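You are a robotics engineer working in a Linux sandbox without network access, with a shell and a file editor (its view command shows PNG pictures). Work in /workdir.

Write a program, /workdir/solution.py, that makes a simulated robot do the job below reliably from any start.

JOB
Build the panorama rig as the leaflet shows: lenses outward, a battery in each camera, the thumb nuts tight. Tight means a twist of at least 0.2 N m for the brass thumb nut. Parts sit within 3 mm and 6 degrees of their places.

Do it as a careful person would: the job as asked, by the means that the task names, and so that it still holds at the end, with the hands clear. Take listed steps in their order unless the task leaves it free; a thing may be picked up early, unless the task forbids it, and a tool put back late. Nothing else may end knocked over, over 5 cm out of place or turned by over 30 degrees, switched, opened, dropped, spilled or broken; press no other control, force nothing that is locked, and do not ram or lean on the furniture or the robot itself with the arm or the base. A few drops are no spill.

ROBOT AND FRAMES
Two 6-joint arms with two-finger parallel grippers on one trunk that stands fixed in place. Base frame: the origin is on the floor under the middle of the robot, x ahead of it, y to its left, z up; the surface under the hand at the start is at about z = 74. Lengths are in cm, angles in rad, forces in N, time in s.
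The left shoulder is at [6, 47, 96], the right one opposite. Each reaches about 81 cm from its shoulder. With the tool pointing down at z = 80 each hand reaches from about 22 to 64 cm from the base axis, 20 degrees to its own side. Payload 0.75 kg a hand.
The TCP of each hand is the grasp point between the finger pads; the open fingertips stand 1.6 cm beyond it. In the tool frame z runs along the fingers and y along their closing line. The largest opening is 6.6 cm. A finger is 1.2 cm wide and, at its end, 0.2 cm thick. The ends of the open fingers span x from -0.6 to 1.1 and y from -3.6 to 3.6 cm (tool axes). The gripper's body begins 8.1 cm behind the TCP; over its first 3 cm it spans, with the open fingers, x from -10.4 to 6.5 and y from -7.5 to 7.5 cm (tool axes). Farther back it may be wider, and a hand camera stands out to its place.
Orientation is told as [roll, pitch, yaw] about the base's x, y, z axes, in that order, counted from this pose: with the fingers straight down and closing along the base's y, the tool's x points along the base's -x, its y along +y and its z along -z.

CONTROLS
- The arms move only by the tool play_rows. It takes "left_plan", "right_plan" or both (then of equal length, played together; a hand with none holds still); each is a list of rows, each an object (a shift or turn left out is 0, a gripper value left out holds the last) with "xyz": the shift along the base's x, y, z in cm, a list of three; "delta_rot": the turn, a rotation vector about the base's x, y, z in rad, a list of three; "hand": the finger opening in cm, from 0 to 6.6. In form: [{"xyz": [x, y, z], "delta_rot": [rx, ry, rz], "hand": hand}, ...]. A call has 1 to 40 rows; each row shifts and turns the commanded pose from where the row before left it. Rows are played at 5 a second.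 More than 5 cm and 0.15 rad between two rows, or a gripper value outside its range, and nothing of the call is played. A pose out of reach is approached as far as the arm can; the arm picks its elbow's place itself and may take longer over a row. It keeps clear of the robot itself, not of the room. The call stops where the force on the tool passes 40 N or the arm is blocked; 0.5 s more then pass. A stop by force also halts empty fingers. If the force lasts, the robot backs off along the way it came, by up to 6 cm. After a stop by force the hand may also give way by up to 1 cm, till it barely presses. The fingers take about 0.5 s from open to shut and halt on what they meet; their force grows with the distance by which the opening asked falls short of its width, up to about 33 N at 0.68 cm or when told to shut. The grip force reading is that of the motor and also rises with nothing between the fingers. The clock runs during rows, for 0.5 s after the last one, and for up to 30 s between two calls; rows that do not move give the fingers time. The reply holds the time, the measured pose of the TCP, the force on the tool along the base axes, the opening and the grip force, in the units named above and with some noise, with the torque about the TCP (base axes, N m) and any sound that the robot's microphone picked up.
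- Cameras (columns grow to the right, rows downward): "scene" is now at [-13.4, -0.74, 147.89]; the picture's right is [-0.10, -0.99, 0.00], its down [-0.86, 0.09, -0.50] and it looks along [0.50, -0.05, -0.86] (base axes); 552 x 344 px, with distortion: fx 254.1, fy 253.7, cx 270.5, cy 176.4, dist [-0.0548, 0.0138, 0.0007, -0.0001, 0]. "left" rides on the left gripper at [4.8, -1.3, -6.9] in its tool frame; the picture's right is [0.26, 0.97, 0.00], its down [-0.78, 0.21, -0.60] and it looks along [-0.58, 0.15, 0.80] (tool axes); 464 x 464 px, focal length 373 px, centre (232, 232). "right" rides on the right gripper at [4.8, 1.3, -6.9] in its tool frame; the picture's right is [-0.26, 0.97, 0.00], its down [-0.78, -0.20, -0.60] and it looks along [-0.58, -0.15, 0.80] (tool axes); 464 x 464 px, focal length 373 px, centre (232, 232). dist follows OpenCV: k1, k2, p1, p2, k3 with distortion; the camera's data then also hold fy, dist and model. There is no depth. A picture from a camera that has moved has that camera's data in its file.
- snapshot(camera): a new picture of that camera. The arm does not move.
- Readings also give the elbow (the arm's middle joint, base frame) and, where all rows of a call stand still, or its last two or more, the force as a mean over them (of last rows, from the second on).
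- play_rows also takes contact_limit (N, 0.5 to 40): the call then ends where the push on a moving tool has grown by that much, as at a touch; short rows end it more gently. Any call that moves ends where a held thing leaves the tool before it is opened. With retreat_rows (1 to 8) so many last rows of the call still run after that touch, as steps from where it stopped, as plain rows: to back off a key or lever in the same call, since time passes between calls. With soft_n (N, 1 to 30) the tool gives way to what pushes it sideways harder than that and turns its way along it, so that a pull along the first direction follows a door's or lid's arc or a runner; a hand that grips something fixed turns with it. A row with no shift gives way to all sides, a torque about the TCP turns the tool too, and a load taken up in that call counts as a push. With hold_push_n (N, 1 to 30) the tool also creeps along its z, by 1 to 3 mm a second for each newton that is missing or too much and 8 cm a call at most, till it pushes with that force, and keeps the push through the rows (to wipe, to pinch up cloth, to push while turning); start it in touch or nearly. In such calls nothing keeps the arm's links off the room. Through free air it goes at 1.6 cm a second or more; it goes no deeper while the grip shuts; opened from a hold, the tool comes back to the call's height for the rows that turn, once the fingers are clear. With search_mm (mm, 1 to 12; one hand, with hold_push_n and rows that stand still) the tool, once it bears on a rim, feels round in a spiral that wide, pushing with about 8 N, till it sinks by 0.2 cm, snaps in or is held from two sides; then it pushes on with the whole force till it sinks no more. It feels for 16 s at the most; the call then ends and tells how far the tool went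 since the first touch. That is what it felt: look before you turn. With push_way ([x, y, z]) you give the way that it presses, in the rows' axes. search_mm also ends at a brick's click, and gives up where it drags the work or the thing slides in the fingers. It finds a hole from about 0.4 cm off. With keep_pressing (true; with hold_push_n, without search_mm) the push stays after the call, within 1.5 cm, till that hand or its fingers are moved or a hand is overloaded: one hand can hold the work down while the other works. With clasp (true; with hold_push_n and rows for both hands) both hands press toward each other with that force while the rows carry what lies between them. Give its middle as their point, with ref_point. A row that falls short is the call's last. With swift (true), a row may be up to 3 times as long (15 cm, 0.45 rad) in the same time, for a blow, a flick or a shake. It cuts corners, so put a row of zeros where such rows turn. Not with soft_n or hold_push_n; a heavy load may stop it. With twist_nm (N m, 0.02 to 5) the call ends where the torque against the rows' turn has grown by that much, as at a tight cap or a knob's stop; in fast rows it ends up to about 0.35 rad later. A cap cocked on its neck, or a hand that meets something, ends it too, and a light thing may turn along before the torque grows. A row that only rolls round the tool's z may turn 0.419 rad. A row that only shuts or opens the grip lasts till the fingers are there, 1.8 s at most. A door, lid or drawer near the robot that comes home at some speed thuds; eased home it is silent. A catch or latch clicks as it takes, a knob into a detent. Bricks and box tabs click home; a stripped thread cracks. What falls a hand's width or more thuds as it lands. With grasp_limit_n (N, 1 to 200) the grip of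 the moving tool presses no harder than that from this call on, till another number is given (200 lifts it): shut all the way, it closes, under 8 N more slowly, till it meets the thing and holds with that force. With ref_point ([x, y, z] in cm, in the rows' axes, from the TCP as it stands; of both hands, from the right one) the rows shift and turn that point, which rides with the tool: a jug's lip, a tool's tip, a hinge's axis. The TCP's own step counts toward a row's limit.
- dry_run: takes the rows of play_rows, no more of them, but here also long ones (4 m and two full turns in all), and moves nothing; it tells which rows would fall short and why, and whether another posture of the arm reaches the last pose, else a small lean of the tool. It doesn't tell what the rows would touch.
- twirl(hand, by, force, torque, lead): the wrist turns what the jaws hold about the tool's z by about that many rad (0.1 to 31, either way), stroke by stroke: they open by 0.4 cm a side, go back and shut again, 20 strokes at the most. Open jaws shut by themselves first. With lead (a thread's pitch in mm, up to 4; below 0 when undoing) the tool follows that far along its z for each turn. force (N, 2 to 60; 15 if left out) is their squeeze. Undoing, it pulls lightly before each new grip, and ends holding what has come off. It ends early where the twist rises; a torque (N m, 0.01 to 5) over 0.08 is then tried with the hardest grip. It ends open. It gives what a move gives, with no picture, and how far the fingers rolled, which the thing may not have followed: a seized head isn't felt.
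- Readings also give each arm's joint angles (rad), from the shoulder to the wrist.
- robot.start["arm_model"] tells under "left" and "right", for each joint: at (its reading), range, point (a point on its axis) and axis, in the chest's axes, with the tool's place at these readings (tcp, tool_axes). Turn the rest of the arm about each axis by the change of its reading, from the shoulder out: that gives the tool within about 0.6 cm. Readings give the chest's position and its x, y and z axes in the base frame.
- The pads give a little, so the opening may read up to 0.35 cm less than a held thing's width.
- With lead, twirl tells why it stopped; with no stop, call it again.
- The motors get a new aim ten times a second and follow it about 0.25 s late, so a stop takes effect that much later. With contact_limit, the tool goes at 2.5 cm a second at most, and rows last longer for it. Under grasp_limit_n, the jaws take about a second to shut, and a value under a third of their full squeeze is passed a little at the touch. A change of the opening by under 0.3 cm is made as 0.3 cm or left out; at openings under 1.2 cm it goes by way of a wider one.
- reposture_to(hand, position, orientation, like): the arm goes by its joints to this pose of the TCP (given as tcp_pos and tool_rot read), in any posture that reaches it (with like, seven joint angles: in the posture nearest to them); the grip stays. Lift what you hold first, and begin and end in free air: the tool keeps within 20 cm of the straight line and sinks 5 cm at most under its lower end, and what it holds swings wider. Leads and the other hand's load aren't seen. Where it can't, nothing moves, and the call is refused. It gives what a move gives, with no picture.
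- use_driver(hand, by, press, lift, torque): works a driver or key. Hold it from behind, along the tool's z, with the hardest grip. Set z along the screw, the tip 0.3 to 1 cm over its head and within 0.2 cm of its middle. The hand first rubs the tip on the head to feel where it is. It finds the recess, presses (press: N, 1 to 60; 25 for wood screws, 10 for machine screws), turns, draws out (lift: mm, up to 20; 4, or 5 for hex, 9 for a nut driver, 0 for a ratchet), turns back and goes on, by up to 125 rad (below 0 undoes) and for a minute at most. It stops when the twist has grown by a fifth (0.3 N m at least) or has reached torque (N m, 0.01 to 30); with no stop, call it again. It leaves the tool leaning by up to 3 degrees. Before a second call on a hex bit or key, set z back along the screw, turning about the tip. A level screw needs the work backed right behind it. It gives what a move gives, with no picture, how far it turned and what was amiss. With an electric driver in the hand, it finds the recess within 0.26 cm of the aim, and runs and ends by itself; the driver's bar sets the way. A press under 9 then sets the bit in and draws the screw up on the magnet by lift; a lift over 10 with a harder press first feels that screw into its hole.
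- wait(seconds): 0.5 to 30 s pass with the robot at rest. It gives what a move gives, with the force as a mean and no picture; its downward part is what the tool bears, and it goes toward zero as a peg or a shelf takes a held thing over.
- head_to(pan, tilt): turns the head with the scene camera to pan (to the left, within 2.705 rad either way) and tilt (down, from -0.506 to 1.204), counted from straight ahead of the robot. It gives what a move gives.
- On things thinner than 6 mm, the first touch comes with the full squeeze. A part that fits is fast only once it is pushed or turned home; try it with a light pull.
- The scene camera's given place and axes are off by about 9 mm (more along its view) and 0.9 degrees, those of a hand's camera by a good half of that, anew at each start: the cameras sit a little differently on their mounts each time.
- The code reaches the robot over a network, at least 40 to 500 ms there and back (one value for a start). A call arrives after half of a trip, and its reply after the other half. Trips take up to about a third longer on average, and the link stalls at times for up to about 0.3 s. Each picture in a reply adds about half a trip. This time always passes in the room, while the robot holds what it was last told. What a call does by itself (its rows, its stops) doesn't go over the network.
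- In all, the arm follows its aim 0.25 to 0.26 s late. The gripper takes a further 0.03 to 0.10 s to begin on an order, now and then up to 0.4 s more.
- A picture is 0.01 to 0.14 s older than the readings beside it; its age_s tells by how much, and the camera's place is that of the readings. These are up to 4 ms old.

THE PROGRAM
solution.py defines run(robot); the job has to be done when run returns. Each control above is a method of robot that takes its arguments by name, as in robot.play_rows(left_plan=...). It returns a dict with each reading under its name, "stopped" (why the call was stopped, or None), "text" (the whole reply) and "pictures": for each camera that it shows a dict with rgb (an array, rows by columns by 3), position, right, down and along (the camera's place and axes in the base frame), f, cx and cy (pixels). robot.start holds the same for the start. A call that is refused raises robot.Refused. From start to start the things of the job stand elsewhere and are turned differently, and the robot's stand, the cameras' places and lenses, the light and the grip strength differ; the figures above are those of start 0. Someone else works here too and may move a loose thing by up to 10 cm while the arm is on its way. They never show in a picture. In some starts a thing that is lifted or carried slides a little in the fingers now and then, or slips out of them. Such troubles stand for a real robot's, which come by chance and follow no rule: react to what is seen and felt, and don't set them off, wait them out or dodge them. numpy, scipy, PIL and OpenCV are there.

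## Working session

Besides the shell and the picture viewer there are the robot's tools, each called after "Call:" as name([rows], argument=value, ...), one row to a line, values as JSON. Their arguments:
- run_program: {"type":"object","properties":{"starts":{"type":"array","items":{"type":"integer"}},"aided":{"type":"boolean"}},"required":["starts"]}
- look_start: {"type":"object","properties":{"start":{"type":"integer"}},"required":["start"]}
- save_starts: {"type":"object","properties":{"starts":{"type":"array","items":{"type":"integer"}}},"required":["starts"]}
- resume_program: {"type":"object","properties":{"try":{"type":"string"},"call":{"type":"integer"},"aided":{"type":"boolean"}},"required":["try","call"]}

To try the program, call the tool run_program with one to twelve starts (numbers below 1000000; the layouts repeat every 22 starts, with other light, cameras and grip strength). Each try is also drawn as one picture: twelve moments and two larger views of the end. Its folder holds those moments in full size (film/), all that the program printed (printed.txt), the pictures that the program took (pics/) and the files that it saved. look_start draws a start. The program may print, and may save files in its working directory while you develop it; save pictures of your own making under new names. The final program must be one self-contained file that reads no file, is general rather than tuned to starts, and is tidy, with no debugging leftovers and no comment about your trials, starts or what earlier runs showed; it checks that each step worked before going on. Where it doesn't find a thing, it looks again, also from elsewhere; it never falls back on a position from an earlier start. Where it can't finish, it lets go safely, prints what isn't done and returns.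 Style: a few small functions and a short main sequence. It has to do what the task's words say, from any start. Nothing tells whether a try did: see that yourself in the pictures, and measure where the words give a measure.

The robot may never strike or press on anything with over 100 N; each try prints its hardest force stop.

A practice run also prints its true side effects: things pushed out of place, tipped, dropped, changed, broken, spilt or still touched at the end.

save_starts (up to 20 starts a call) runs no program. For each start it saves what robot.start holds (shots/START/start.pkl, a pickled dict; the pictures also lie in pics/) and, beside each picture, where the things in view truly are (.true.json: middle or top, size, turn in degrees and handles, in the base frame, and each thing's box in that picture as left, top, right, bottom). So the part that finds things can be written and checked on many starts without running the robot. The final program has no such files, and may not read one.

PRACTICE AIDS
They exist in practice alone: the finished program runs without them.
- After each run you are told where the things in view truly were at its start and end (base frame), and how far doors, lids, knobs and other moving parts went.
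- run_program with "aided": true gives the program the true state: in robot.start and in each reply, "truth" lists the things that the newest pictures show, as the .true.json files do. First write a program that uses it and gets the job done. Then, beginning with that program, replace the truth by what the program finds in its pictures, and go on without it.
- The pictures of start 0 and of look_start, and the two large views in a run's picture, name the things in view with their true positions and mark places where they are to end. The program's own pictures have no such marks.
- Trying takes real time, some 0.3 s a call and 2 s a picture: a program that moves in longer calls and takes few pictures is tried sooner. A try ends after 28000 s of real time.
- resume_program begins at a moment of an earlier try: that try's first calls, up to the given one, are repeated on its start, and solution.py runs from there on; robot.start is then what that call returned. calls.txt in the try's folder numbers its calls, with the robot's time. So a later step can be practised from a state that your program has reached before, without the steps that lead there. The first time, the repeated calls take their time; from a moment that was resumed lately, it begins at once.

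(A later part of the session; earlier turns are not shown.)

```bash
cd /workdir && cat src/a_geom.py src/c_shapes.py src/f_world.py
```

```text
import itertools
from collections import namedtuple

import cv2
import numpy as np
from scipy.optimize import least_squares

X, Y, Z = np.eye(3)
PI = np.pi
TABLE, MAT_TOP, PLATFORM_TOP, WALL_Y = 74.0, 74.8, 83.4, -61.0
CELL, CORNER, CELLS = 0.25, np.array([17.0, -74.0]), (280, 520)  # the grid of all maps of the table
GRID = np.indices(CELLS, np.float32)
PLACES = CORNER + CELL * np.moveaxis(GRID, 0, -1)


# ---------------------------------------------------------------- geometry (cm, rad; poses are 4 x 4)

def unit(v):
    return v / np.maximum(np.linalg.norm(v, axis=-1, keepdims=True), 1e-9)


def norm(v):
    return float(np.linalg.norm(v))


def cross(a, b):
    return a[..., [1, 2, 0]] * b[..., [2, 0, 1]] - a[..., [2, 0, 1]] * b[..., [1, 2, 0]]


def shift(p):
    T = np.eye(4)
    T[:3, 3] = p
    return T


def turn(w):
    T = np.eye(4)
    T[:3, :3] = cv2.Rodrigues(np.array(w, float))[0]
    return T


def step_pose(x):
    """The pose for a shift x[:3] and a rotation vector x[3:]."""
    T = turn(x[3:6])
    T[:3, 3] = x[:3]
    return T


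def rotvec(T):
    w = np.array([T[2, 1] - T[1, 2], T[0, 2] - T[2, 0], T[1, 0] - T[0, 1]]) / 2
    sine, cosine = norm(w), (np.trace(T[:3, :3]) - 1) / 2
    if sine < 1e-6 and cosine < 0:
        return cv2.Rodrigues(T[:3, :3].copy())[0].ravel()
    return unit(w) * np.arctan2(sine, cosine) if sine > 1e-6 else w


def pose_step(T):
    return np.r_[T[:3, 3], rotvec(T)]


def inv(T):
    U = np.eye(4)
    U[:3, :3] = T[:3, :3].T
    U[:3, 3] = -T[:3, 3] @ T[:3, :3]
    return U


def apply(T, points):
    return np.asarray(points, float) @ T[:3, :3].T + T[:3, 3]


def level(x, y, z, yaw=0.0):
    return step_pose([x, y, z, 0, 0, yaw])


def yaw_of(T):
    return np.arctan2(T[1, 0], T[0, 0])


def rot_only(T):
    return shift(-T[:3, 3]) @ T


def spun(T, yaw):
    return shift(T[:3, 3]) @ turn(Z * yaw) @ rot_only(T)


def spins(count, whole=2 * PI):
    return [turn(Z * whole * k / count) for k in range(count)]


def slab(centre, half, yaw=0.0):
    """A box as a solid: six planes (n, d), with n.p + d < 0 inside."""
    normals = np.r_[np.eye(3), -np.eye(3)]
    return moved(level(*centre, yaw), np.c_[normals, -np.tile(half, 2)])


def moved(T, solids):
    return solids @ inv(T)


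def hidden(eye, points, solids):
    """Which points have one of the solids between them and the eye."""
    if len(solids) == 0 or len(points) == 0:
        return np.zeros(len(points), bool)
    planes = solids.transpose(1, 0, 2)
    a = (planes[..., :3] @ eye + planes[..., 3])[..., None]
    b = planes[..., :3] @ points.T + planes[..., 3:]
    t = a / np.where(np.abs(a - b) < 1e-9, 1e-9, a - b)
    enter = np.where(a > 0, np.where(b > 0, 2, t), 0).max(0)
    leave = np.where(b > 0, np.where(a > 0, -1, t), 1).min(0)
    return (enter < leave).any(0)


def distance(points, solids):
    """How far the nearest of the points is outside the solids (below 0: inside)."""
    if len(solids) == 0 or len(points) == 0:
        return 99.0
    return float((solids[..., :3] @ points.T + solids[..., 3:]).max(1).min())


def inside(pose, low, high):
    """The map of the cells that lie in a rectangle of the pose's frame."""
    local = (PLACES - pose[:2, 3]) @ pose[:2, :2]
    return ((local > low) & (local < high)).all(-1)


def away(point):
    """The map of the distances from a point."""
    return np.linalg.norm(PLACES - point[:2], axis=-1)


def cell_of(point):
    return tuple(np.clip((point[:2] - CORNER) / CELL + 0.5, 0, np.subtract(CELLS, 1)).astype(int))


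def cheapest(costs):
    return np.unravel_index(costs.argmin(), costs.shape)


# ---------------------------------------------------------------- the things of the job

POCKET_RADIUS, POST_RADIUS = 5.955, 7.8
FLOOR_OF_BASE, WALL_TOP, POST_TOP = 0.875, 2.05, 10.3
POCKETS = [turn(Z * k * PI / 3) @ shift(X * POCKET_RADIUS) for k in range(6)]
POSTS = [turn(Z * (1 + 4 * k) * PI / 6) @ shift(X * POST_RADIUS) for k in range(3)]
UPRIGHT, FLAT, SIDEWAYS, INVERTED = np.eye(4), turn(Y * PI / 2), turn(X * PI / 2), turn(X * PI)
HALF_TURNS = [np.eye(4)] + [turn(axis * PI) for axis in (X, Y, Z)]


def skin(boxes, gap):
    """Points all over the faces of boxes, each given as centre, half sizes and perhaps a yaw."""
    parts = []
    for centre, half, *yaw in boxes:
        grid = np.array([*itertools.product(*(np.linspace(-h, h, int(np.ceil(2 * h / gap)) + 1) for h in half))])
        parts.append(apply(level(*centre, *yaw), grid[(np.abs(grid) > np.array(half) - 1e-6).any(1)]))
    return np.vstack(parts)


class Shape:
    """A kind of thing: the colour mix in which it is bright, its edges, and the boxes that it fills."""

    def __init__(self, name, colour, edges, boxes, cores=(), gap=0.7):
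        self.name, self.colour, self.edges = name, colour, np.vstack(edges)
        self.solids = np.array([slab(*box) for box in boxes])
        self.cores = np.array([slab(*box) for box in cores]).reshape(-1, 6, 4)
        self.corners, points = np.array([skin([box], 99) for box in boxes]), skin(boxes, gap)
        self.points = points[np.unique((points * 2 / gap).round(), axis=0, return_index=True)[1]]
        self.size = np.linalg.norm(points, axis=1).max()


def round_boxes(z, radius, half, count=4):
    a = PI / count / 2
    return [((0, 0, z), (radius * np.cos(a), radius * np.sin(a), half), 2 * a * k) for k in range(count)]


def ring_boxes(count, centre, half, start=0.0):
    yaws = start + np.arange(count) * 2 * PI / count
    return [(apply(turn(Z * yaw), centre), half, yaw) for yaw in yaws]


def base_shape():
    walls = [((4.495, 0), (0.128, 1.872)), ((7.417, 0), (0.13, 1.872)),
             ((6.205, 2.512), (1.025, 0.13)), ((6.205, -2.512), (1.025, 0.13))]
    tops = np.vstack([patch(np.r_[c, WALL_TOP], Z, np.r_[h, 0], gap=0.6) for c, h in walls])
    edges = [around(6, tops), disc(Z * FLOOR_OF_BASE, Z, 9.1, 90)]
    edges += [placed(post, rod(Z * 1.2, Z * 9.8, 0.28, 0.8, signed=0)) for post in POSTS]
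    posts = ring_boxes(3, (POST_RADIUS, 0, POST_TOP / 2), (0.27, 0.27, POST_TOP / 2), PI / 6)
    boxes = round_boxes(FLOOR_OF_BASE / 2, 9.1, FLOOR_OF_BASE / 2, 6) + posts
    for c, h in walls:
        boxes += ring_boxes(6, (*c, 1.45), (*h, WALL_TOP - 1.45))
    return Shape('base', GREY, edges, boxes)


def camera_shape():
    """x is the way the lens looks, z the way the slot opens."""
    body, block, lens = (1.25, 2.3, 3.3), (0.3, 1.32, 1.32), np.array([1.545, 0.4, 1.55])
    edges = [box_edges(0 * Z, body, 0.38), box_edges(lens, block, 0.235, 0.4),
             patch(Z * 3.3, Z, np.array([0.607, 1.66, 0]), gap=0.3),
             disc(lens + X * 0.355, X, 1.16, 14, -1), disc(lens + X * 0.355, X, 0.93, 14)]
    return Shape('camera', (0, -0.5, -0.5), edges, [(0 * Z, body), (lens, block)],
                 [(0 * Z, (1.12, 2.17, 3.17)), (lens - X * 0.15, (0.35, 1.22, 1.22))])


def battery_shape():
    body = (0.55, 1.6, 1.7)
    labels = [patch(face * 0.55 - Z * 0.4, face, np.array([0, 1.33, 0.95]), -1, 0.4) for face in (X, -X)]
    return Shape('battery', (-1, 1.5, -0.5), [box_edges(0 * Z, body, 0.14, 0.25)] + labels, [(0 * Z, body)], gap=0.6)


def tube_shape():
    edges = [rod(Z * -3.6, Z * 3.6, 0.7, 0.3, signed=0), disc(Z * 3.72, Z, 0.39, 16, -1),
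             disc(Z * 3.72, Z, 0.69, 16), drum(0 * Z, 0.7, 3.75, 16, signed=0)[32:]]
    return Shape('tube', GREY, edges, round_boxes(0, 0.7, 3.75), gap=0.5)


def plate_shape():
    top = Z * 0.48
    ring = np.vstack([disc(top, Z, 6.67, 66), disc(top, Z, 5.4, 54, -1)])
    ring = ring[np.cos(3 * np.arctan2(ring[:, 1], ring[:, 0])) < 0.87]
    eye = disc(top + X * POST_RADIUS, Z, 1.09, 14)
    arm = [eye[eye[:, 6] > -0.6], disc(top + X * POST_RADIUS, Z, 0.42, 8, -1)]
    arm += [mark(along(top + (1.7, 0.6 * s, 0), top + (5, 0.6 * s, 0), 0.5), Z, s * Y) for s in (1, -1)]
    boxes = (ring_boxes(12, (6.0, 0, 0.24), (0.6, 1.7, 0.24)) + ring_boxes(3, (3.5, 0, 0.24), (3.5, 0.6, 0.24))
             + ring_boxes(3, (POST_RADIUS, 0, 0.24), (1, 1, 0.24)) + round_boxes(1.43, 1.4, 1.43))
    return Shape('plate', (0, -1, 1), [ring, around(3, np.vstack(arm))], boxes, round_boxes(1.7, 1.3, 1.2, 2))


def nut_shape():
    """The origin is the middle of the knurled head; the collar is below it."""
    edges = [drum(0 * Z, 1.3, 0.49, 28, 0.05), rod(Z * -0.4, Z * 0.4, 1.3, 0.2), drum(Z * -0.75, 0.93, 0.25, 20)[40:],
             disc(Z * 0.5, Z, 0.335, 14, -1), disc(-Z, -Z, 0.4, 14, -1)]
    return Shape('nut', (0, 1, -1), edges, round_boxes(0, 1.3, 0.5) + round_boxes(-0.75, 0.93, 0.25),
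                 round_boxes(0, 1.24, 0.43), gap=0.5)


def holder_shape(name, half, height, slots=0, pegs=()):
    edges = [patch(Z * height, Z, np.r_[half, 0], gap=0.6)]
    edges += [patch(Z * height + Y * 3 * (k - (slots - 1) / 2), Z, np.array([1.74, 0.68, 0]), -1) for k in range(slots)]
    return Shape(name, GREY, edges, [(Z * height / 2, (*half, height / 2))] + [((0, y, 2), (0.2, 0.2, 2)) for y in pegs])


GREY, MAT_HALF, PEGS = (1 / 3,) * 3, np.array([16.5, 40]), (-5, 0, 5)
BASE, CAMERA, BATTERY = base_shape(), camera_shape(), battery_shape()
TUBE, PLATE, NUT = tube_shape(), plate_shape(), nut_shape()
TRAY, STAND = holder_shape('tray', (2.5, 9.3), 1.6, 6), holder_shape('stand', (1.8, 7.5), 1.0, pegs=PEGS)
RIG = Shape('rig', GREY, [BASE.edges], round_boxes(5.5, 9.2, 5.5), gap=9)
MAT = Shape('mat', (1, 0, -1), [patch(0 * Z, Z, np.r_[MAT_HALF, 0], gap=1.5)], [(-Z * 0.4, (*MAT_HALF, 0.4))], gap=40)
LEAFLET = Shape('leaflet', (1, 0, -1), [mark(along(Y * -21, Y * 21, 0.5), Z, -X)],
                [((2 * k + 0.8, 0, 1.65 * (k + 1)), (1.1, 21.5, 1.65 * (k + 1))) for k in range(9)], gap=40)


class Thing:
    def __init__(self, shape, pose):
        self.shape, self.pose = shape, pose
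        self.fitted, self.failed_grips, self.times_parked = False, [], 0
        self.tight, self.strokes = False, 0

    @property
    def at(self):
        return self.pose[:3, 3]

    def points(self):
        return apply(self.pose, self.shape.points)

    def gap_to(self, other):
        return distance(np.vstack([self.at, self.points()]), moved(other.pose, other.shape.solids))


# ---------------------------------------------------------------- what stands where

HALF_CIRCLE, THIRD_CIRCLE = np.arange(0, PI, PI / 15), np.arange(0, 2 * PI / 3, 0.06)
RESTING = (0.6, 0.6, 0.12, 0.03, 0.03, 0.2)
# For each kind: how many there are, the support from which a find is sure, its least brightness in its own colour mix,
# the turns that look alike from above, the yaws that look different, and the ways it may rest (attitude, height of
# its origin, height of its telling edges above that).
Kind = namedtuple('Kind', 'count sure brightness twins yaws rests')
KINDS = {
    BASE: Kind(1, 0.6, 0, [UPRIGHT], THIRD_CIRCLE, [(UPRIGHT, 0.4, FLOOR_OF_BASE)]),
    PLATE: Kind(1, 0.65, 0.25, [UPRIGHT], THIRD_CIRCLE, [(UPRIGHT, 0.3, 0.48)]),
    CAMERA: Kind(6, 0.68, -0.5, HALF_TURNS, HALF_CIRCLE, [(UPRIGHT, 3.5, 3.1), (FLAT, 1.3, 0.9), (SIDEWAYS, 2.3, 1.9)]),
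    BATTERY: Kind(6, 0.55, 0.17, [turn(X * k * PI / 2) for k in range(4)], HALF_CIRCLE,
                  [(UPRIGHT, 1.9, 1.55), (FLAT, 0.5, 0.45)]),
    NUT: Kind(3, 0.6, 0.22, [UPRIGHT, INVERTED], [0], [(UPRIGHT, 1.0, 0.45)]),
    TUBE: Kind(3, 0.6, 0, [UPRIGHT], HALF_CIRCLE, [(FLAT, 0.7, 0), (UPRIGHT, 4.2, 3.72)]),
}


def sight_base(view, guess, others=(), reach=0, yaws=(0,)):
    """The base as this view alone shows it: its pose in the camera, and the weights of that pose's errors."""
    if not view.holds(view.project(guess[:3, 3])[0], 20):
        return None
    fit = Fit(BASE, nudge([view], BASE, guess, others, reach, yaws) if reach else guess, [view], others, (6, 4, 3, 2, 2))
    if fit.support < 0.55 or fit.hits < 90:
        return None
    tool = inv(fit.pose) @ view.tool
    lever = np.block([[tool[:3, :3], cross(tool[:3, 3], tool[:3, :3].T).T], [np.zeros((3, 3)), tool[:3, :3]]])
    spread = lever @ np.diag(np.repeat([0.012, 0.0008], 3) ** 2) @ lever.T + 0.5 * np.linalg.inv(fit.information)
    return view, inv(view.pose) @ fit.pose, np.linalg.cholesky(np.linalg.inv(spread)).T


def calibrate(arms, sightings):
    """Finds both arms' errors from sightings of the base, which stands level on the mat. Returns its pose."""
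    def misses(x):
        for arm, errors in zip(arms, x[3:].reshape(2, 18)):
            arm.correct(errors * ERROR_SPREAD)
        base = level(*x[:2], MAT_TOP, x[2])
        return np.array([weights @ pose_step(inv(view.arm.tool_at(view.q) @ view.arm.mount @ seen) @ base)
                         for view, seen, weights in sightings])

    first = sightings[0][0].pose @ sightings[0][1]
    x = np.r_[first[:2, 3], yaw_of(first), np.concatenate([arm.errors / ERROR_SPREAD for arm in arms])]
    trust = np.ones((len(sightings), 1))
    for _ in range(4):
        x = least_squares(lambda x: np.r_[x[3:], (trust * misses(x)).ravel()], x, max_nfev=3).x
        sizes = np.linalg.norm(misses(x), axis=1, keepdims=True)
        trust = 1 / np.sqrt(1 + (sizes / max(4, 1.5 * np.median(sizes))) ** 4)
    return level(*x[:2], MAT_TOP, x[2])


def spot_base(views):
    """A first pose of the base, from the single view that shows it best."""
    finds = [(*hunt([view], BASE, UPRIGHT, MAT_TOP, FLOOR_OF_BASE, [0], 1)[0], view) for view in views]
    for _, guess, view in sorted(finds, key=lambda find: -find[0])[:5]:
        sighting = sight_base(view, guess, (), 8, THIRD_CIRCLE)
        if sighting:
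            pose = view.pose @ sighting[1]
            return level(*pose[:2, 3], MAT_TOP, yaw_of(pose))
    return None


def find_fixtures(views, base):
    """The mat, the leaflet behind it, and the tray and the stand on it."""
    def best(shape, z, top, yaws, where):
        fits = [Fit(shape, guess, views, [base], spread=(1, 1, 0.05, 0.01, 0.01, 0.1))
                for _, guess in hunt(views, shape, UPRIGHT, z, top, yaws, 3, where)]
        return Thing(shape, max(fits, key=lambda fit: fit.merit).pose)

    yaws = np.linspace(-0.14, 0.14, 15)
    mat = best(MAT, MAT_TOP, 0, yaws, 1.0)
    return [mat, best(LEAFLET, TABLE + 0.3, 0, np.arange(-0.6, 0.6, 0.02), inside(mat.pose, (18, -25), (45, 25))),
            best(TRAY, MAT_TOP, 1.6, yaws, inside(mat.pose, -MAT_HALF, MAT_HALF)),
            best(STAND, MAT_TOP, 1.0, yaws, inside(mat.pose, -MAT_HALF, MAT_HALF))]


def nearest_views(views, at, count=7):
    seeing = [v for v in views if v.holds(v.project(at)[0], 15) and v.project(at)[1] > 3
              and not hidden(v.eye, at[None], v.fingers)[0]]
    return sorted(seeing, key=lambda v: norm(v.eye - at))[:count]


def levelled(shape, pose):
    """The nearest pose that rests flat on the mat or the table."""
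    k = np.abs(pose[2, :3]).argmax()
    flat = shift(pose[:3, 3]) @ turn(cross(pose[:3, k] * np.sign(pose[2, k]), Z)) @ rot_only(pose)
    lowest = apply(flat, shape.points)[:, 2].min()
    return shift(Z * (min(TABLE, MAT_TOP, key=lambda z: abs(z - lowest)) - lowest)) @ flat


def best_fit(shape, guesses, *args, favour=0.0):
    """The best of the fits from some guesses; the first has a head start of `favour` in support."""
    fits = [Fit(shape, guess, *args) for guess in guesses]
    return max(fits, key=lambda fit: fit.merit + favour * fit.count * (fit is fits[0]))


def identify(shape, guess, views, others):
    """The best fit near a guess, among all turns that look alike."""
    views, kind = nearest_views(views, guess[:3, 3]), KINDS[shape]
    if not views:
        return Fit(shape, guess, views)
    best = None
    for reach in (24, 60):
        fit = best_fit(shape, [guess, nudge(views[:5], shape, guess, others, reach, kind.yaws)], views, others, (12, 8, 5))
        for _ in range(2 * (fit.support > 0.3)):
            fit = best_fit(shape, [fit.pose @ twin for twin in kind.twins], views, others, (8, 5, 3, 2))
        flat = Fit(shape, levelled(shape, fit.pose), views, others, (4, 3, 2), RESTING)
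        fit = flat if flat.support > 0.9 * fit.support else fit
        best = fit if best is None or fit.support > best.support else best
        if not 0.3 < best.support < kind.sure:
            break
    return best


def find_loose(shape, views, others, wanted, where, hints=()):
    """Fits of things of a kind that are not among the others, the best first."""
    kind, guesses, fits = KINDS[shape], [(9, hint) for hint in hints], []
    for rest, z, top in kind.rests:
        z += TABLE + 0.4
        likeness = mosaic(views, z, lambda view, flat: flat(np.float32(view.channel(shape.colour) > kind.brightness)))
        likeness = cv2.GaussianBlur(likeness, (0, 0), 0.3 * min(shape.size, 3) / CELL)
        guesses += hunt(views, shape, rest, z, top, kind.yaws, wanted + 6, where * likeness)
    for _, guess in sorted(guesses, key=lambda find: -find[0]):
        sure = [Thing(shape, fit.pose) for fit in fits if fit.support > kind.sure]
        known = [thing for thing in others + sure if thing.shape is shape]
        if len(sure) < wanted and all(norm((thing.at - guess[:3, 3])[:2]) > shape.size * 0.7 for thing in known):
            fit = identify(shape, guess, views, others + sure)
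            thing = Thing(shape, fit.pose)
            if (fit.support > 0.3 and where[cell_of(thing.at)] and thing.points()[:, 2].min() > TABLE - 1
                    and all(thing.gap_to(other) > -0.4 for other in others + sure if norm(other.at - thing.at) < 12)):
                fits.append(fit)
                log('   ',shape.name,fit.pose[:3,3],round(fit.support,2),fit.count,round(np.degrees(np.arccos(fit.pose[2,2])))) #DEV
    return sorted(fits, key=lambda fit: -fit.support)
```

```bash
cd /workdir && cat src/b_edges.py src/e_vision.py; ls runs; cat runs/024*/log.txt | cut -c1-220
```

```text
# ---------------------------------------------------------------- edge models
# An edge sample is a row: point, tangent, two normals, rounding radius, and whether its sign is known.
# Seen along a ray, its dark side is m = tangent x ray; it shows where m has no part against either normal.

def samples(*columns):
    count = len(columns[0])
    return np.hstack([np.broadcast_to(c, (count, 3)) for c in columns[:4]]
                     + [np.full((count, 1), float(c)) for c in columns[4:]])


def along(a, b, gap):
    a, b = np.array(a, float), np.array(b, float)
    count = max(1, round(norm(b - a) / gap))
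    return a + (np.arange(count)[:, None] + 0.5) / count * (b - a)


def outline(points, tangent, n1, n2, radius=0.0, signed=1):
    """Where two faces meet, seen against what lies behind."""
    return np.vstack([samples(points, s * tangent, n1, n2, radius, signed) for s in (1, -1)])


def mark(points, face, dark, signed=1):
    """A border drawn on a face, with the dark side towards `dark`."""
    return samples(points, cross(dark, face), dark, dark, 0, signed)


def box_edges(centre, half, radius=0.0, gap=0.5, signed=1):
    rows, core = [], np.array(half) - radius
    for k, s1, s2 in itertools.product(range(3), (1, -1), (1, -1)):
        t, n1, n2 = np.roll(np.eye(3), -k, 0) * [[1], [s1], [s2]]
        middle = centre + (n1 + n2) * core
        rows.append(outline(along(middle - t * core, middle + t * core, gap), t, n1, n2, radius, signed))
    return np.vstack(rows)


def patch(centre, face, half, bright=1, gap=0.5):
    """A rectangle on a face; `half` is 0 along the face's normal."""
    rows, (u, v) = [], np.eye(3)[np.abs(face) < 0.5]
    for out, t in ((u, v), (-u, v), (v, u), (-v, u)):
        middle = centre + out * half
        rows.append(mark(along(middle - t * half, middle + t * half, gap), face, bright * out))
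    return np.vstack(rows)


def spokes(count, axis=Z):
    angles = (np.arange(count)[:, None] + 0.5) * 2 * PI / count
    return np.cos(angles) * np.roll(axis, 1) + np.sin(angles) * np.roll(axis, 2)


def disc(centre, face, radius, count, bright=1):
    out = spokes(count, np.abs(face))
    return mark(centre + radius * out, face, bright * out)


def rod(a, b, radius, gap=0.6, signed=1):
    return outline(along(a, b, gap), unit(np.subtract(b, a)), 0, 0, radius, signed)


def drum(centre, radius, half, count, fillet=0.0, signed=1, bore=False):
    """The outline of an upright cylinder, or of a hole."""
    out, s = spokes(count), -1 if bore else 1
    return np.vstack([outline(centre + (radius - fillet) * out + up * (half - fillet), cross(Z, out), s * out, up,
                              fillet, signed) for up in (Z, -Z)])


def placed(T, edges):
    edges = edges.copy()
    edges[:, :12] = (edges[:, :12].reshape(-1, 3) @ T[:3, :3].T).reshape(-1, 12)
    edges[:, :3] += T[:3, 3]
    return edges


def around(count, edges):
    return np.vstack([placed(turn(Z * 2 * PI * k / count), edges) for k in range(count)])


# ---------------------------------------------------------------- seeing

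class View:
    """A picture of a hand camera, with the arm's readings."""

    def __init__(self, arm, picture):
        self.arm, self.q, self.opening = arm, arm.q, arm.opening
        self.rgb, self.f = picture['rgb'], picture['f']
        self.centre = np.array([picture['cx'], picture['cy']]) - 0.5
        self.light = np.percentile(self.rgb[:300:4, ::4].reshape(-1, 3).mean(1), 70)
        self.colour, self.mixed = None, None
        self.locate()

    def locate(self):
        self.tool = self.arm.tool_at(self.q)
        self.pose = self.tool @ self.arm.mount
        self.eye, self.fingers = self.pose[:3, 3], moved(self.tool, fingers(self.opening))

    def channel(self, colour):
        if colour != self.colour:
            self.colour = colour
            self.mixed = cv2.GaussianBlur(self.rgb @ np.float32(np.divide(colour, self.light)), (0, 0), 0.7)
        return self.mixed

    def project(self, points):
        local = apply(inv(self.pose), points)
        return local[..., :2] / np.maximum(local[..., 2:], 0.1) * self.f + self.centre, local[..., 2]

    def holds(self, pixels, border=4):
        return ((pixels > border) & (pixels < np.array(self.rgb.shape[1::-1]) - 1 - border)).all(-1)


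def sample(image, pixels):
    flat = pixels.reshape(-1, pixels.shape[-2], 2).astype(np.float32)
    return cv2.remap(image, flat, None, cv2.INTER_LINEAR, borderMode=cv2.BORDER_REPLICATE).reshape(pixels.shape[:-1])


def screens(view, at, size, others):
    """The solids that may stand between the camera and a thing."""
    solids, way = [view.fingers - [0, 0, 0, 0.12]], at - view.eye
    for other in others:
        part = np.clip((other.at - view.eye) @ way / (way @ way), 0, 1)
        if norm(view.eye + part * way - other.at) < other.shape.size + size:
            solids.append(moved(other.pose, other.shape.solids))
    return np.vstack(solids)


def showing(view, shape, pose, solids):
    """The edge samples that should show: places, dark sides, pixels, depths and whether their sign is known."""
    eye, edges = apply(inv(pose), view.eye), shape.edges
    side = cross(edges[:, 3:6], unit(edges[:, :3] - eye))
    keep = ((side * edges[:, 6:9]).sum(1) >= 0) & ((side * edges[:, 9:12]).sum(1) >= 0) & ((side * side).sum(1) > 0.07)
    edges, side = edges[keep], unit(side[keep])
    points = edges[:, :3] + side * edges[:, 12:13]
    pixels, depth = view.project(apply(pose, points))
    keep = view.holds(pixels) & (depth > 1)
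    keep[keep] = ~hidden(eye, points[keep], np.vstack([shape.cores, solids @ pose]))
    return points[keep], side[keep], pixels[keep], depth[keep], edges[keep, 13] > 0


def nearest_step(image, pixels, normals, signed, reach):
    """How far along each normal the picture turns dark, and by how much."""
    steps = np.arange(-reach - 1, reach + 1.01, 0.5)
    line = pixels[:, None] + steps[:, None] * normals[:, None]
    beside = (normals[:, ::-1] * [1, -1])[:, None]
    profile = sample(image, np.array([line - beside, line, line + beside])).mean(0)
    slope = profile[:, :-2] - profile[:, 2:]
    slope = np.where(signed[:, None], slope, np.abs(slope))
    before, here, after = slope[:, :-2], slope[:, 1:-1], slope[:, 2:]
    merit = np.sqrt(np.maximum(here, 0)) * ((here >= before) & (here > after)) * np.exp(-(steps[2:-2] / reach) ** 2)
    best = np.arange(len(pixels)), merit.argmax(1)
    fine = 0.25 * (before - after)[best] / np.minimum((before - 2 * here + after)[best], -1e-6)
    return steps[2:-2][best[1]] + np.clip(fine, -0.25, 0.25), here[best] * (merit[best] > 0)


def measure(view, shape, pose, solids, reach):
    """For each edge sample: how its pixel moves with the pose, how far off it is, and how clear."""
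    points, side, pixels, depth, signed = showing(view, shape, pose, solids)
    if len(points) == 0:
        return np.zeros((0, 8))
    normals = (side @ (inv(view.pose) @ pose)[:3, :3].T)[:, :2]
    offset, contrast = nearest_step(view.channel(shape.colour), pixels, unit(normals), signed, reach)
    gain = side * (view.f / depth / np.linalg.norm(normals, axis=1))[:, None]
    return np.c_[gain, cross(points, gain), offset, np.clip((contrast - 0.008) / 0.03, 0, 1)]


class Fit:
    """A shape's pose fitted to the edges in some views.

    `spread` says how far the guess may be off along and about the `axes` (cm, rad); `support` is the share of the
    edges that were found.
    """

    def __init__(self, shape, guess, views, others=(), reaches=(8, 5, 3, 2), spread=(1.0, 0.3), axes=UPRIGHT):
        self.shape, self.pose = shape, guess
        views = [v for v in views if v.holds(v.project(guess[:3, 3])[0], -shape.size * 15)]
        solids = [screens(v, guess[:3, 3], shape.size, others) for v in views]
        prior = np.kron(np.eye(2), (inv(axes) @ guess)[:3, :3]) / np.repeat(spread, 6 // len(spread))[:, None]
        prior = 2 * prior.T @ prior
        for reach in reaches:
            rows = np.vstack([np.zeros((0, 8))] + [measure(v, shape, self.pose, s, reach) for v, s in zip(views, solids)])
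            J, offset, clear = rows[:, :6], rows[:, 6], rows[:, 7]
            drift, x = pose_step(inv(guess) @ self.pose), np.zeros(6)
            for _ in range(4):
                weighted = J.T * (clear / (1 + ((offset - J @ x) / (0.3 * reach)) ** 2))
                x = np.linalg.solve(weighted @ J + prior, weighted @ offset - prior @ drift)
            self.pose = self.pose @ step_pose(x)
        self.information, self.count = weighted @ J, len(rows)
        self.hits = (clear * np.exp(-0.5 * ((offset - J @ x) / 1.2) ** 2)).sum()
        self.support = self.hits / (self.count + 5)
        self.merit = self.hits - 0.45 * self.count


def nudge(views, shape, guess, others=(), reach=24, yaws=(0,)):
    """The guess, turned and slid at its height to where its edges meet the most contrast."""
    at = guess[:3, 3]
    steps = slice(-reach, reach + 1, 2 + reach // 50)
    moves = np.mgrid[steps, steps, :1].reshape(3, -1).T * norm(views[0].eye - at) / views[0].f
    poses, scores = [spun(guess, yaw) for yaw in yaws], np.zeros((len(yaws), len(moves)))
    for view in views:
        image = cv2.GaussianBlur(view.channel(shape.colour), (0, 0), 1.2)
        solids, slides = screens(view, at, shape.size, others), view.project(at + moves)[0] - view.project(at)[0]
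        for pose, score in zip(poses, scores):
            _, side, pixels, _, signed = showing(view, shape, pose, solids)
            if len(pixels):
                few = slice(None, None, 1 + len(pixels) // 200)
                normals, spots = unit((side[few] @ (inv(view.pose) @ pose)[:3, :3].T)[:, :2]), pixels[few] + slides[:, None]
                fall = sample(image, spots - normals) - sample(image, spots + normals)
                score += np.tanh(np.where(signed[few], fall, np.abs(fall) / 2) / 0.04).sum(1) / (len(normals) + 10)
    yaw, move = cheapest(-scores)
    return shift(moves[move]) @ poses[yaw] if scores.max() > 0 else guess


def open_part(view):
    """1 where the fingers leave the picture free."""
    free = np.ones(view.rgb.shape[:2], np.float32)
    corners = np.array([*itertools.product((-0.5, 1.3), (-0.3, 0.6), [1.9]), *itertools.product((-2, 2.5), (-0.3, 2.8), [-3])])
    for s in (1, -1):
        finger = apply(view.tool, (corners + Y * view.opening / 2) * [1, s, 1])
        cv2.fillConvexPoly(free, cv2.convexHull(np.int32(view.project(finger)[0])), 0)
    return free


def mosaic(views, z, layers):
    """The mean over the views of layers(the picture as seen from above at height z)."""
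    total, count = 0, 0.3
    cells = np.array([[0, CELL, CORNER[0]], [CELL, 0, CORNER[1]], [0, 0, z], [0, 0, 1]])
    for view in views:
        lens = np.array([[view.f, 0, view.centre[0]], [0, view.f, view.centre[1]], [0, 0, 1]])
        warp = np.float32(lens @ (inv(view.pose) @ cells)[:3])

        def flat(image):
            return cv2.warpPerspective(image, warp, CELLS[::-1], flags=cv2.INTER_LINEAR | cv2.WARP_INVERSE_MAP)

        depth = warp[2, 0] * GRID[1] + (warp[2, 1] * GRID[0] + warp[2, 2])
        weight = cv2.erode(flat(open_part(view)), np.ones((3, 3))) * np.clip((60 - depth) / 25, 0, 1) * (depth > 5)
        total, count = total + layers(view, flat) * weight, count + weight
    return total / count


def hunt(views, shape, rest, z, top, yaws, count, where=1.0):
    """The likeliest poses of a shape that rests with its origin at height z, from its edges `top` above that."""
    def slopes(view, flat):
        image = flat(cv2.blur(view.channel(shape.colour), (3, 3)))
        both = np.array([cv2.Sobel(image, cv2.CV_32F, *d) for d in ((0, 1), (1, 0))]) / 8
        return both / (np.hypot(*both) + 0.04)

    edges = placed(rest, shape.edges)
    side = cross(edges[:, 3:6], -Z)
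    keep = (((side * edges[:, 6:9]).sum(1) >= -1e-6) & ((side * edges[:, 9:12]).sum(1) >= -1e-6)
            & (np.abs(edges[:, 5]) < 0.1) & (np.abs(edges[:, 2] - top) < 0.45))
    points, side = (edges[:, :3] + side * edges[:, 12:13])[keep], side[keep]
    maps = [cv2.GaussianBlur(s, (0, 0), 0.8) for s in mosaic(views, z + top, slopes)]
    radius, scores = int(np.linalg.norm(points[:, :2], axis=1).max() / CELL) + 2, []
    for yaw in yaws:
        R, kernels = turn(Z * yaw), np.zeros((2, 2 * radius + 1, 2 * radius + 1), np.float32)
        cells = tuple((apply(R, points)[:, :2] / CELL).round().astype(int).T + radius)
        for axis in range(2):
            np.add.at(kernels[axis], cells, -apply(R, side)[:, axis] / len(points))
        scores.append(sum(cv2.filter2D(m, -1, k, borderType=cv2.BORDER_CONSTANT) for m, k in zip(maps, kernels)))
    best, which = np.max(scores, 0) * where, np.argmax(scores, 0)
    peaks = np.argwhere(best == cv2.dilate(best, np.ones((9, 9))))
    peaks = peaks[np.argsort(-best[tuple(peaks.T)])[:count]]
    return [(best[i, j], level(*PLACES[i, j], z, yaws[which[i, j]]) @ rest) for i, j in peaks if best[i, j] > 0.01]
002_start1
003_start0
004_start0
005_start0
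006_start0
006_start15
006_start18
007_start0
007_start15
007_start4
008_start0
008_start13
009_start0
009_start13
009_start2
009_start4
010_start0
011_start0
012_start0
013_start0
013_start13
013_start6
014_start0
015_start1
015_start2
015_start3
015_start4
015_start5
015_start7
015_start8
015_start9
016_start1
017_start1
018_start1
019_start1
020_start1
021_start10
021_start11
021_start12
021_start14
021_start15
021_start16
021_start17
021_start18
021_start19
022_start1
023_start1
024_start1
[739]   refit nut 0.73 50 [-0.37 -0.15 -0.61] [-0.06 -0.09  0.  ]
[744] settled off [ 0.4   0.14 -0.73] q6 -2.74 lead 0.003 T 0.04 F [0.3, 0.5, 2.5] 3.84 0.0
[745] relaxed off [-0.36  0.33 -0.74] q6 -2.74 lead 0.003 T 0.0 F [-3.2, 1.3, -1.6] 3.84 0.1
[745] leads [[ -4.82 -11.64  -6.39   0.09   0.34  -3.55]
 [  3.99  11.53   7.27   5.09   6.34   6.45]]
[747] shut off [-0.67  0.23 -0.64] q6 -2.74 lead 0.001 T -0.1 F [-5.7, -0.7, 0.6] 2.46 22.8 None [162.0, -78.0]
[749] step off [-0.38  0.76 -0.65] q6 -2.51 lead 0.016 T 0.16 F [-1.4, -0.1, -1.3] 2.46 23.5 ([40.1, -34.3, 85.1], 101.0) [162.0, -78.0]
[751] step off [-0.15  1.65 -0.55] q6 -2.25 lead 0.009 T 0.1 F [-1.2, 0.0, -0.5] 2.46 23.2 ([52.9, -38.5, 84.5], -56.0) [162.0, -78.0]
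[753] step off [ 0.27  2.07 -0.55] q6 -2.00 lead 0.013 T 0.17 F [2.3, 1.2, 0.1] 2.46 22.7 ([52.9, -38.5, 84.5], -70.0) [162.0, -78.0]
[755] step off [ 0.81  2.38 -0.65] q6 -1.74 lead 0.005 T 0.12 F [4.6, 1.9, 0.3] 2.46 22.7 ([40.1, -34.3, 85.1], 101.0) [162.0, -78.0]
[757] step off [ 0.92  2.18 -0.64] q6 -1.50 lead 0.012 T 0.16 F [1.7, 0.7, 0.6] 2.46 23.1 ([50.2, -25.3, 85.1], -162.0) [162.0, -78.0]
[759] step off [ 0.61  0.94 -0.53] q6 -1.24 lead 0.004 T 0.06 F [-4.1, -1.1, -0.4] 2.46 22.8 ([52.8, -38.6, 84.5], -113.0) [161.0, -79.0]
[761] step off [ 0.9   0.65 -0.53] q6 -1.00 lead 0.009 T 0.15 F [-2.2, -1.0, 0.1] 2.46 23.4 ([52.7, -38.7, 84.5], -127.0) [161.0, -79.0]
[763] step off [ 0.9   0.15 -0.63] q6 -0.75 lead 0.010 T 0.19 F [-2.6, -1.4, 0.9] 2.46 23.2 ([52.7, -38.7, 84.5], -141.0) [161.0, -79.0]
[765] step off [ 1.01 -0.65 -0.53] q6 -0.50 lead 0.011 T 0.18 F [-0.6, -1.5, 0.2] 2.46 22.9 ([52.7, -38.7, 84.5], -154.0) [161.0, -79.0]
[767] step off [ 0.6  -1.3  -0.41] q6 -0.25 lead 0.010 T 0.35 F [-2.4, -0.9, -0.3] 2.46 22.7 ([52.6, -38.7, 84.5], -165.0) [161.0, -79.0]
[769] step off [ 0.8  -1.29 -0.42] q6 -0.19 lead 0.010 T 0.28 F [0.6, -1.1, 0.4] 2.46 22.9 ([52.6, -38.7, 84.5], -168.0) [161.0, -79.0]
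[771] step off [ 0.91 -1.4  -0.41] q6 -0.13 lead 0.013 T 0.41 F [-1.1, -1.0, 0.9] 2.46 23.0 ([52.6, -38.7, 84.5], -170.0) [161.0, -79.0]
[773] step off [ 1.43 -1.38 -0.71] q6 -0.07 lead 0.013 T 0.33 F [4.3, 0.4, -1.1] 2.46 22.5 ([52.6, -38.7, 84.5], -171.0) [160.0, -80.0]
[775] step off [ 0.91 -1.69 -0.61] q6 -0.01 lead 0.010 T 0.29 F [-4.8, -1.8, 0.1] 2.49 23.2 ([52.6, -38.7, 84.5], -171.0) [160.0, -80.0]
[777] step off [ 1.44 -1.69 -0.71] q6 0.06 lead 0.006 T 0.3 F [5.1, -0.4, 0.0] 2.49 23.3 ([52.6, -38.7, 84.5], -171.0) [160.0, -80.0]
[780] open off [ 1.31 -1.26 -0.72] q6 0.05 lead 0.002 T -0.04 F [-0.6, -0.1, 0.3] 4.2 0.1 ([52.6, -38.7, 84.5], -171.0) [160.0, -80.0]
[783]   refit nut 0.84 50 [-0.3  -0.17 -0.24] [-0.03 -0.06 -0.  ]
[784] settled off [0.12 0.56 0.88] q6 -0.00 lead -0.004 T -0.14 F [0.5, 1.0, 2.4] 4.2 0.1
[785] relaxed off [-0.97  1.17  2.27] q6 -0.00 lead 0.002 T -0.06 F [-8.1, -1.0, -0.4] 4.2 0.0
[785] leads [[ -5.47  -8.16 -12.79  -1.1    6.63  -3.79]
 [  3.34  15.01   0.86   3.9   12.63   6.21]]
[787] shut off [-0.56  0.05  2.28] q6 -0.00 lead 0.003 T 0.01 F [-5.8, -0.8, -0.2] 2.49 22.7 ([52.6, -38.7, 84.5], -171.0) [160.0, -80.0]
[789] again off [-0.26 -0.05  2.28] q6 0.04 lead 0.016 T 0.36 F [-3.6, -1.0, 0.2] 2.49 23.3 ([52.6, -38.7, 84.5], -171.0) [160.0, -80.0]
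[791] again off [ 0.57 -0.24  2.28] q6 0.10 lead 0.016 T 0.28 F [2.6, 0.0, 0.4] 2.49 23.0 ([52.6, -38.7, 84.5], -171.0) [160.0, -80.0]
[793] again off [ 1.12 -0.23  2.29] q6 0.17 lead 0.013 T 0.23 F [7.3, 1.3, 1.9] 2.49 23.0 ([52.6, -38.7, 84.5], -171.0) [160.0, -80.0]
[795] again off [ 0.69 -0.44  2.28] q6 0.23 lead 0.012 T 0.21 F [0.1, -1.3, 0.7] 2.46 22.6 ([52.6, -38.7, 84.5], -171.0) [160.0, -80.0]
[797] again off [ 1.63 -0.71  2.29] q6 0.29 lead 0.008 T 0.22 F [5.9, -0.4, 1.9] 2.46 22.7 ([52.6, -38.7, 84.5], -171.0) [160.0, -80.0]
[799] again off [ 0.69 -0.94  2.39] q6 0.34 lead 0.018 T 0.27 F [-3.3, -2.3, -0.7] 2.46 23.1 ([52.6, -38.7, 84.5], -171.0) [160.0, -80.0]
[801] again off [ 0.61 -1.26  2.39] q6 0.40 lead 0.017 T 0.39 F [1.5, -0.6, 0.4] 2.46 23.0 ([52.6, -38.7, 84.5], -172.0) [160.0, -80.0]
[803] again off [ 1.12 -1.56  2.4 ] q6 0.46 lead 0.016 T 0.35 F [5.3, -0.2, 1.4] 2.49 23.2 ([52.6, -38.7, 84.5], -172.0) [160.0, -80.0]
[806] open off [-0.25 -2.49  2.7 ] q6 0.47 lead -0.000 T 0.04 F [-6.7, -1.0, -0.9] 4.17 0.1 ([52.6, -38.7, 84.5], -172.0) [160.0, -80.0]
[809]   refit nut 0.82 50 [-0.04 -0.03  0.  ] [ 0.1  -0.08  0.  ]
[813] settled off [ 0.1   0.41 -0.76] q6 0.02 lead 0.004 T 0.02 F [10.7, 2.7, -1.8] 4.17 0.0
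[814] relaxed off [ 1.37  0.54 -0.85] q6 0.02 lead 0.005 T 0.17 F [8.4, 0.4, 0.3] 4.17 0.1
[814] leads [[ -4.89 -12.73  -5.58  -0.93  -2.84   0.64]
 [  5.52  11.12   6.45   4.07   3.16  10.64]]
[816] shut off [ 1.47  0.32 -0.75] q6 0.02 lead -0.002 T 0.05 F [4.7, 0.1, 0.3] 2.49 23.3 ([52.6, -38.7, 84.4], -172.0) [160.0, -80.0]
[818] undo off [ 1.36  0.44 -0.76] q6 -0.02 lead -0.004 T -0.11 F [5.2, 0.4, 0.2] 2.49 22.8 ([52.6, -38.7, 84.4], -170.0) [160.0, -80.0]
[820] undo off [ 1.16  0.64 -0.76] q6 -0.06 lead -0.017 T -0.2 F [3.3, 1.5, 0.8] 2.49 22.9 ([52.6, -38.7, 84.5], -168.0) [160.0, -80.0]
[822] undo off [ 1.16  0.83 -0.75] q6 -0.11 lead -0.012 T -0.22 F [2.2, 0.7, -0.2] 2.49 23.3 ([52.6, -38.7, 84.5], -165.0) [160.0, -80.0]
[824] undo off [ 0.95  1.03 -0.76] q6 -0.16 lead -0.017 T -0.19 F [-2.1, -0.1, 0.5] 2.49 22.4 ([52.6, -38.7, 84.5], -163.0) [160.0, -80.0]
[826] undo off [ 0.75  1.24 -0.66] q6 -0.22 lead -0.011 T -0.22 F [-2.3, 0.3, 0.2] 2.49 22.9 ([52.5, -38.7, 84.5], -160.0) [160.0, -80.0]
[828] undo off [ 0.63  1.45 -0.67] q6 -0.26 lead -0.016 T -0.19 F [-2.9, -0.1, -0.1] 2.49 22.7 ([52.5, -38.7, 84.5], -157.0) [160.0, -80.0]
[830] undo off [ 0.53  1.63 -0.66] q6 -0.31 lead -0.012 T -0.2 F [-1.8, -0.3, 1.0] 2.49 23.6 ([52.5, -38.7, 84.5], -154.0) [160.0, -80.0]
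[832] undo off [ 0.42  1.73 -0.76] q6 -0.36 lead -0.017 T -0.21 F [-2.0, 0.7, -0.8] 2.49 23.0 ([52.5, -38.7, 84.5], -152.0) [160.0, -80.0]
[834] undo off [ 0.11  2.13 -0.57] q6 -0.42 lead -0.012 T -0.23 F [-2.4, 0.7, 0.3] 2.49 22.8 ([52.5, -38.7, 84.5], -148.0) [160.0, -80.0]
[836] undo off [ 0.02  2.21 -0.67] q6 -0.46 lead -0.018 T -0.17 F [-1.6, -0.2, 0.0] 2.49 23.4 ([52.5, -38.7, 84.5], -146.0) [160.0, -80.0]
[838] undo off [-0.42  2.21 -0.57] q6 -0.51 lead -0.016 T -0.2 F [-6.6, 0.6, -0.3] 2.46 23.5 ([52.5, -38.8, 84.5], -145.0) [160.0, -80.0]
[840] undo off [-0.52  2.09 -0.66] q6 -0.56 lead -0.014 T -0.17 F [3.1, 0.5, 0.7] 2.46 22.8 ([52.5, -38.8, 84.5], -145.0) [160.0, -80.0]
[842] undo off [-0.83  2.2  -0.67] q6 -0.61 lead -0.014 T -0.25 F [-7.0, -0.7, 0.0] 2.46 22.8 ([52.5, -38.8, 84.5], -145.0) [160.0, -80.0]
[844] undo off [-0.95  2.3  -0.67] q6 -0.66 lead -0.019 T -0.21 F [-2.3, 0.5, 0.3] 2.46 23.1 ([52.5, -38.8, 84.5], -142.0) [160.0, -80.0]
[847] open off [-1.48  2.81 -0.28] q6 -0.66 lead 0.005 T 0.14 F [-5.1, -1.1, -0.7] 4.14 0.1 ([52.5, -38.8, 84.5], -142.0) [160.0, -80.0]
```

```bash
cd /workdir && ls runs/024_start1 && head -c 1500 runs/024_start1/printed.txt; tail -5 runs/024_start1/calls.txt | cut -c1-300; grep -h -o "grip_force[^,]*" runs/*/calls.txt | head; grep -h "shut" runs/*/log.txt | cut -c1-160 | awk 'NR%6==0' | head -20; cat dev/x8.py
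```

```text
calls.txt
film
film.png
log.txt
ov
pics
printed.txt
solution.py
844 1630.4 s snapshot
845 1631.5 s play_rows
846 1632.8 s play_rows
847 1632.9 s snapshot
848 1634.2 s play_rows
[119]   shut base right [-0.16  0.08  0.13] 0.49 0.55 lean 15
[138]   shut plate right [ 0.02  0.02 -0.06] 2.71 2.4 lean 0
[193]   shut plate right [-0.12  0.12 -0.08] 2.71 2.4 lean 0
[105]   shut base right [-0.06 -0.19 -0.2 ] 3.19 3.18 lean 14
[204]   shut camera right [-0.09 -0.2  -0.21] 3.02 3.15 lean 0
[145]   shut camera right [-0.12 -0.11 -0.07] 3.03 3.1 lean 0
[247]   shut camera right [-0.06  0.17 -0.17] 3.03 3.1 lean 0
[355]   shut battery right [ 0.02 -0.14  0.1 ] 0.99 1.1 lean 1
[453]   shut battery right [0.04 0.08 0.03] 0.99 1.1 lean 2
[553]   shut plate right [-0.03  0.04 -0.14] 2.73 2.8 lean 0
[621] shut off [-0.62 -1.7   2.74] q6 -2.776 lead 4.8 F [2.0, 2.6, 0.3] T [-0.13, 0.06, -0.01] 2.55 6.9 None 
[602] shut off [-8.76 -0.45  3.71] q6 -2.736 F [1.5, -0.3, 0.1] T -0.11 2.49 23.0  
[644] shut off [-34.38  -5.43  -0.38] q6 -2.734 F [5.3, 1.9, -1.9] T 0.18 0.0 18.4  
def run(robot):
    global TIGHT
    robot=Counted(robot); b=undump('/workdir/runs/022_start1/s635.pkl',robot); a=b.right
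    for t in b.things: t.strokes=0
    for nut,TIGHT in zip(b.all(NUT,True),(.34,.34,.7)):
        follow_rig(b); nut.tight=tighten(b,nut); log('tight',nut.tight); b.let_go(a,2.4)
    for nut in b.all(NUT,True):
        follow_rig(b)
        q=a.joints_for(shift(nut.at+Z*4)@NUT_GRIP); b.travel(a,a.tool_at(np.r_[q[:5],0]),3.8); b.refit(nut,a.snap())
        G=shift(nut.at)@turn(Z*yaw_of(a.tool@DOWN))@NUT_GRIP; a.line(G,1.0); a.settle(G,Z,.12,3)
        T=[]
        for k in range(4): a.sink(0,-.04,rest=3); T.append(a.twist())
        a.jaws(0)
        for k in range(14): a.sink(0,-.03,rest=3); T.append(a.twist())
        log('undo',np.array(T)); b.let_go(a)
    b.withdraw()
```

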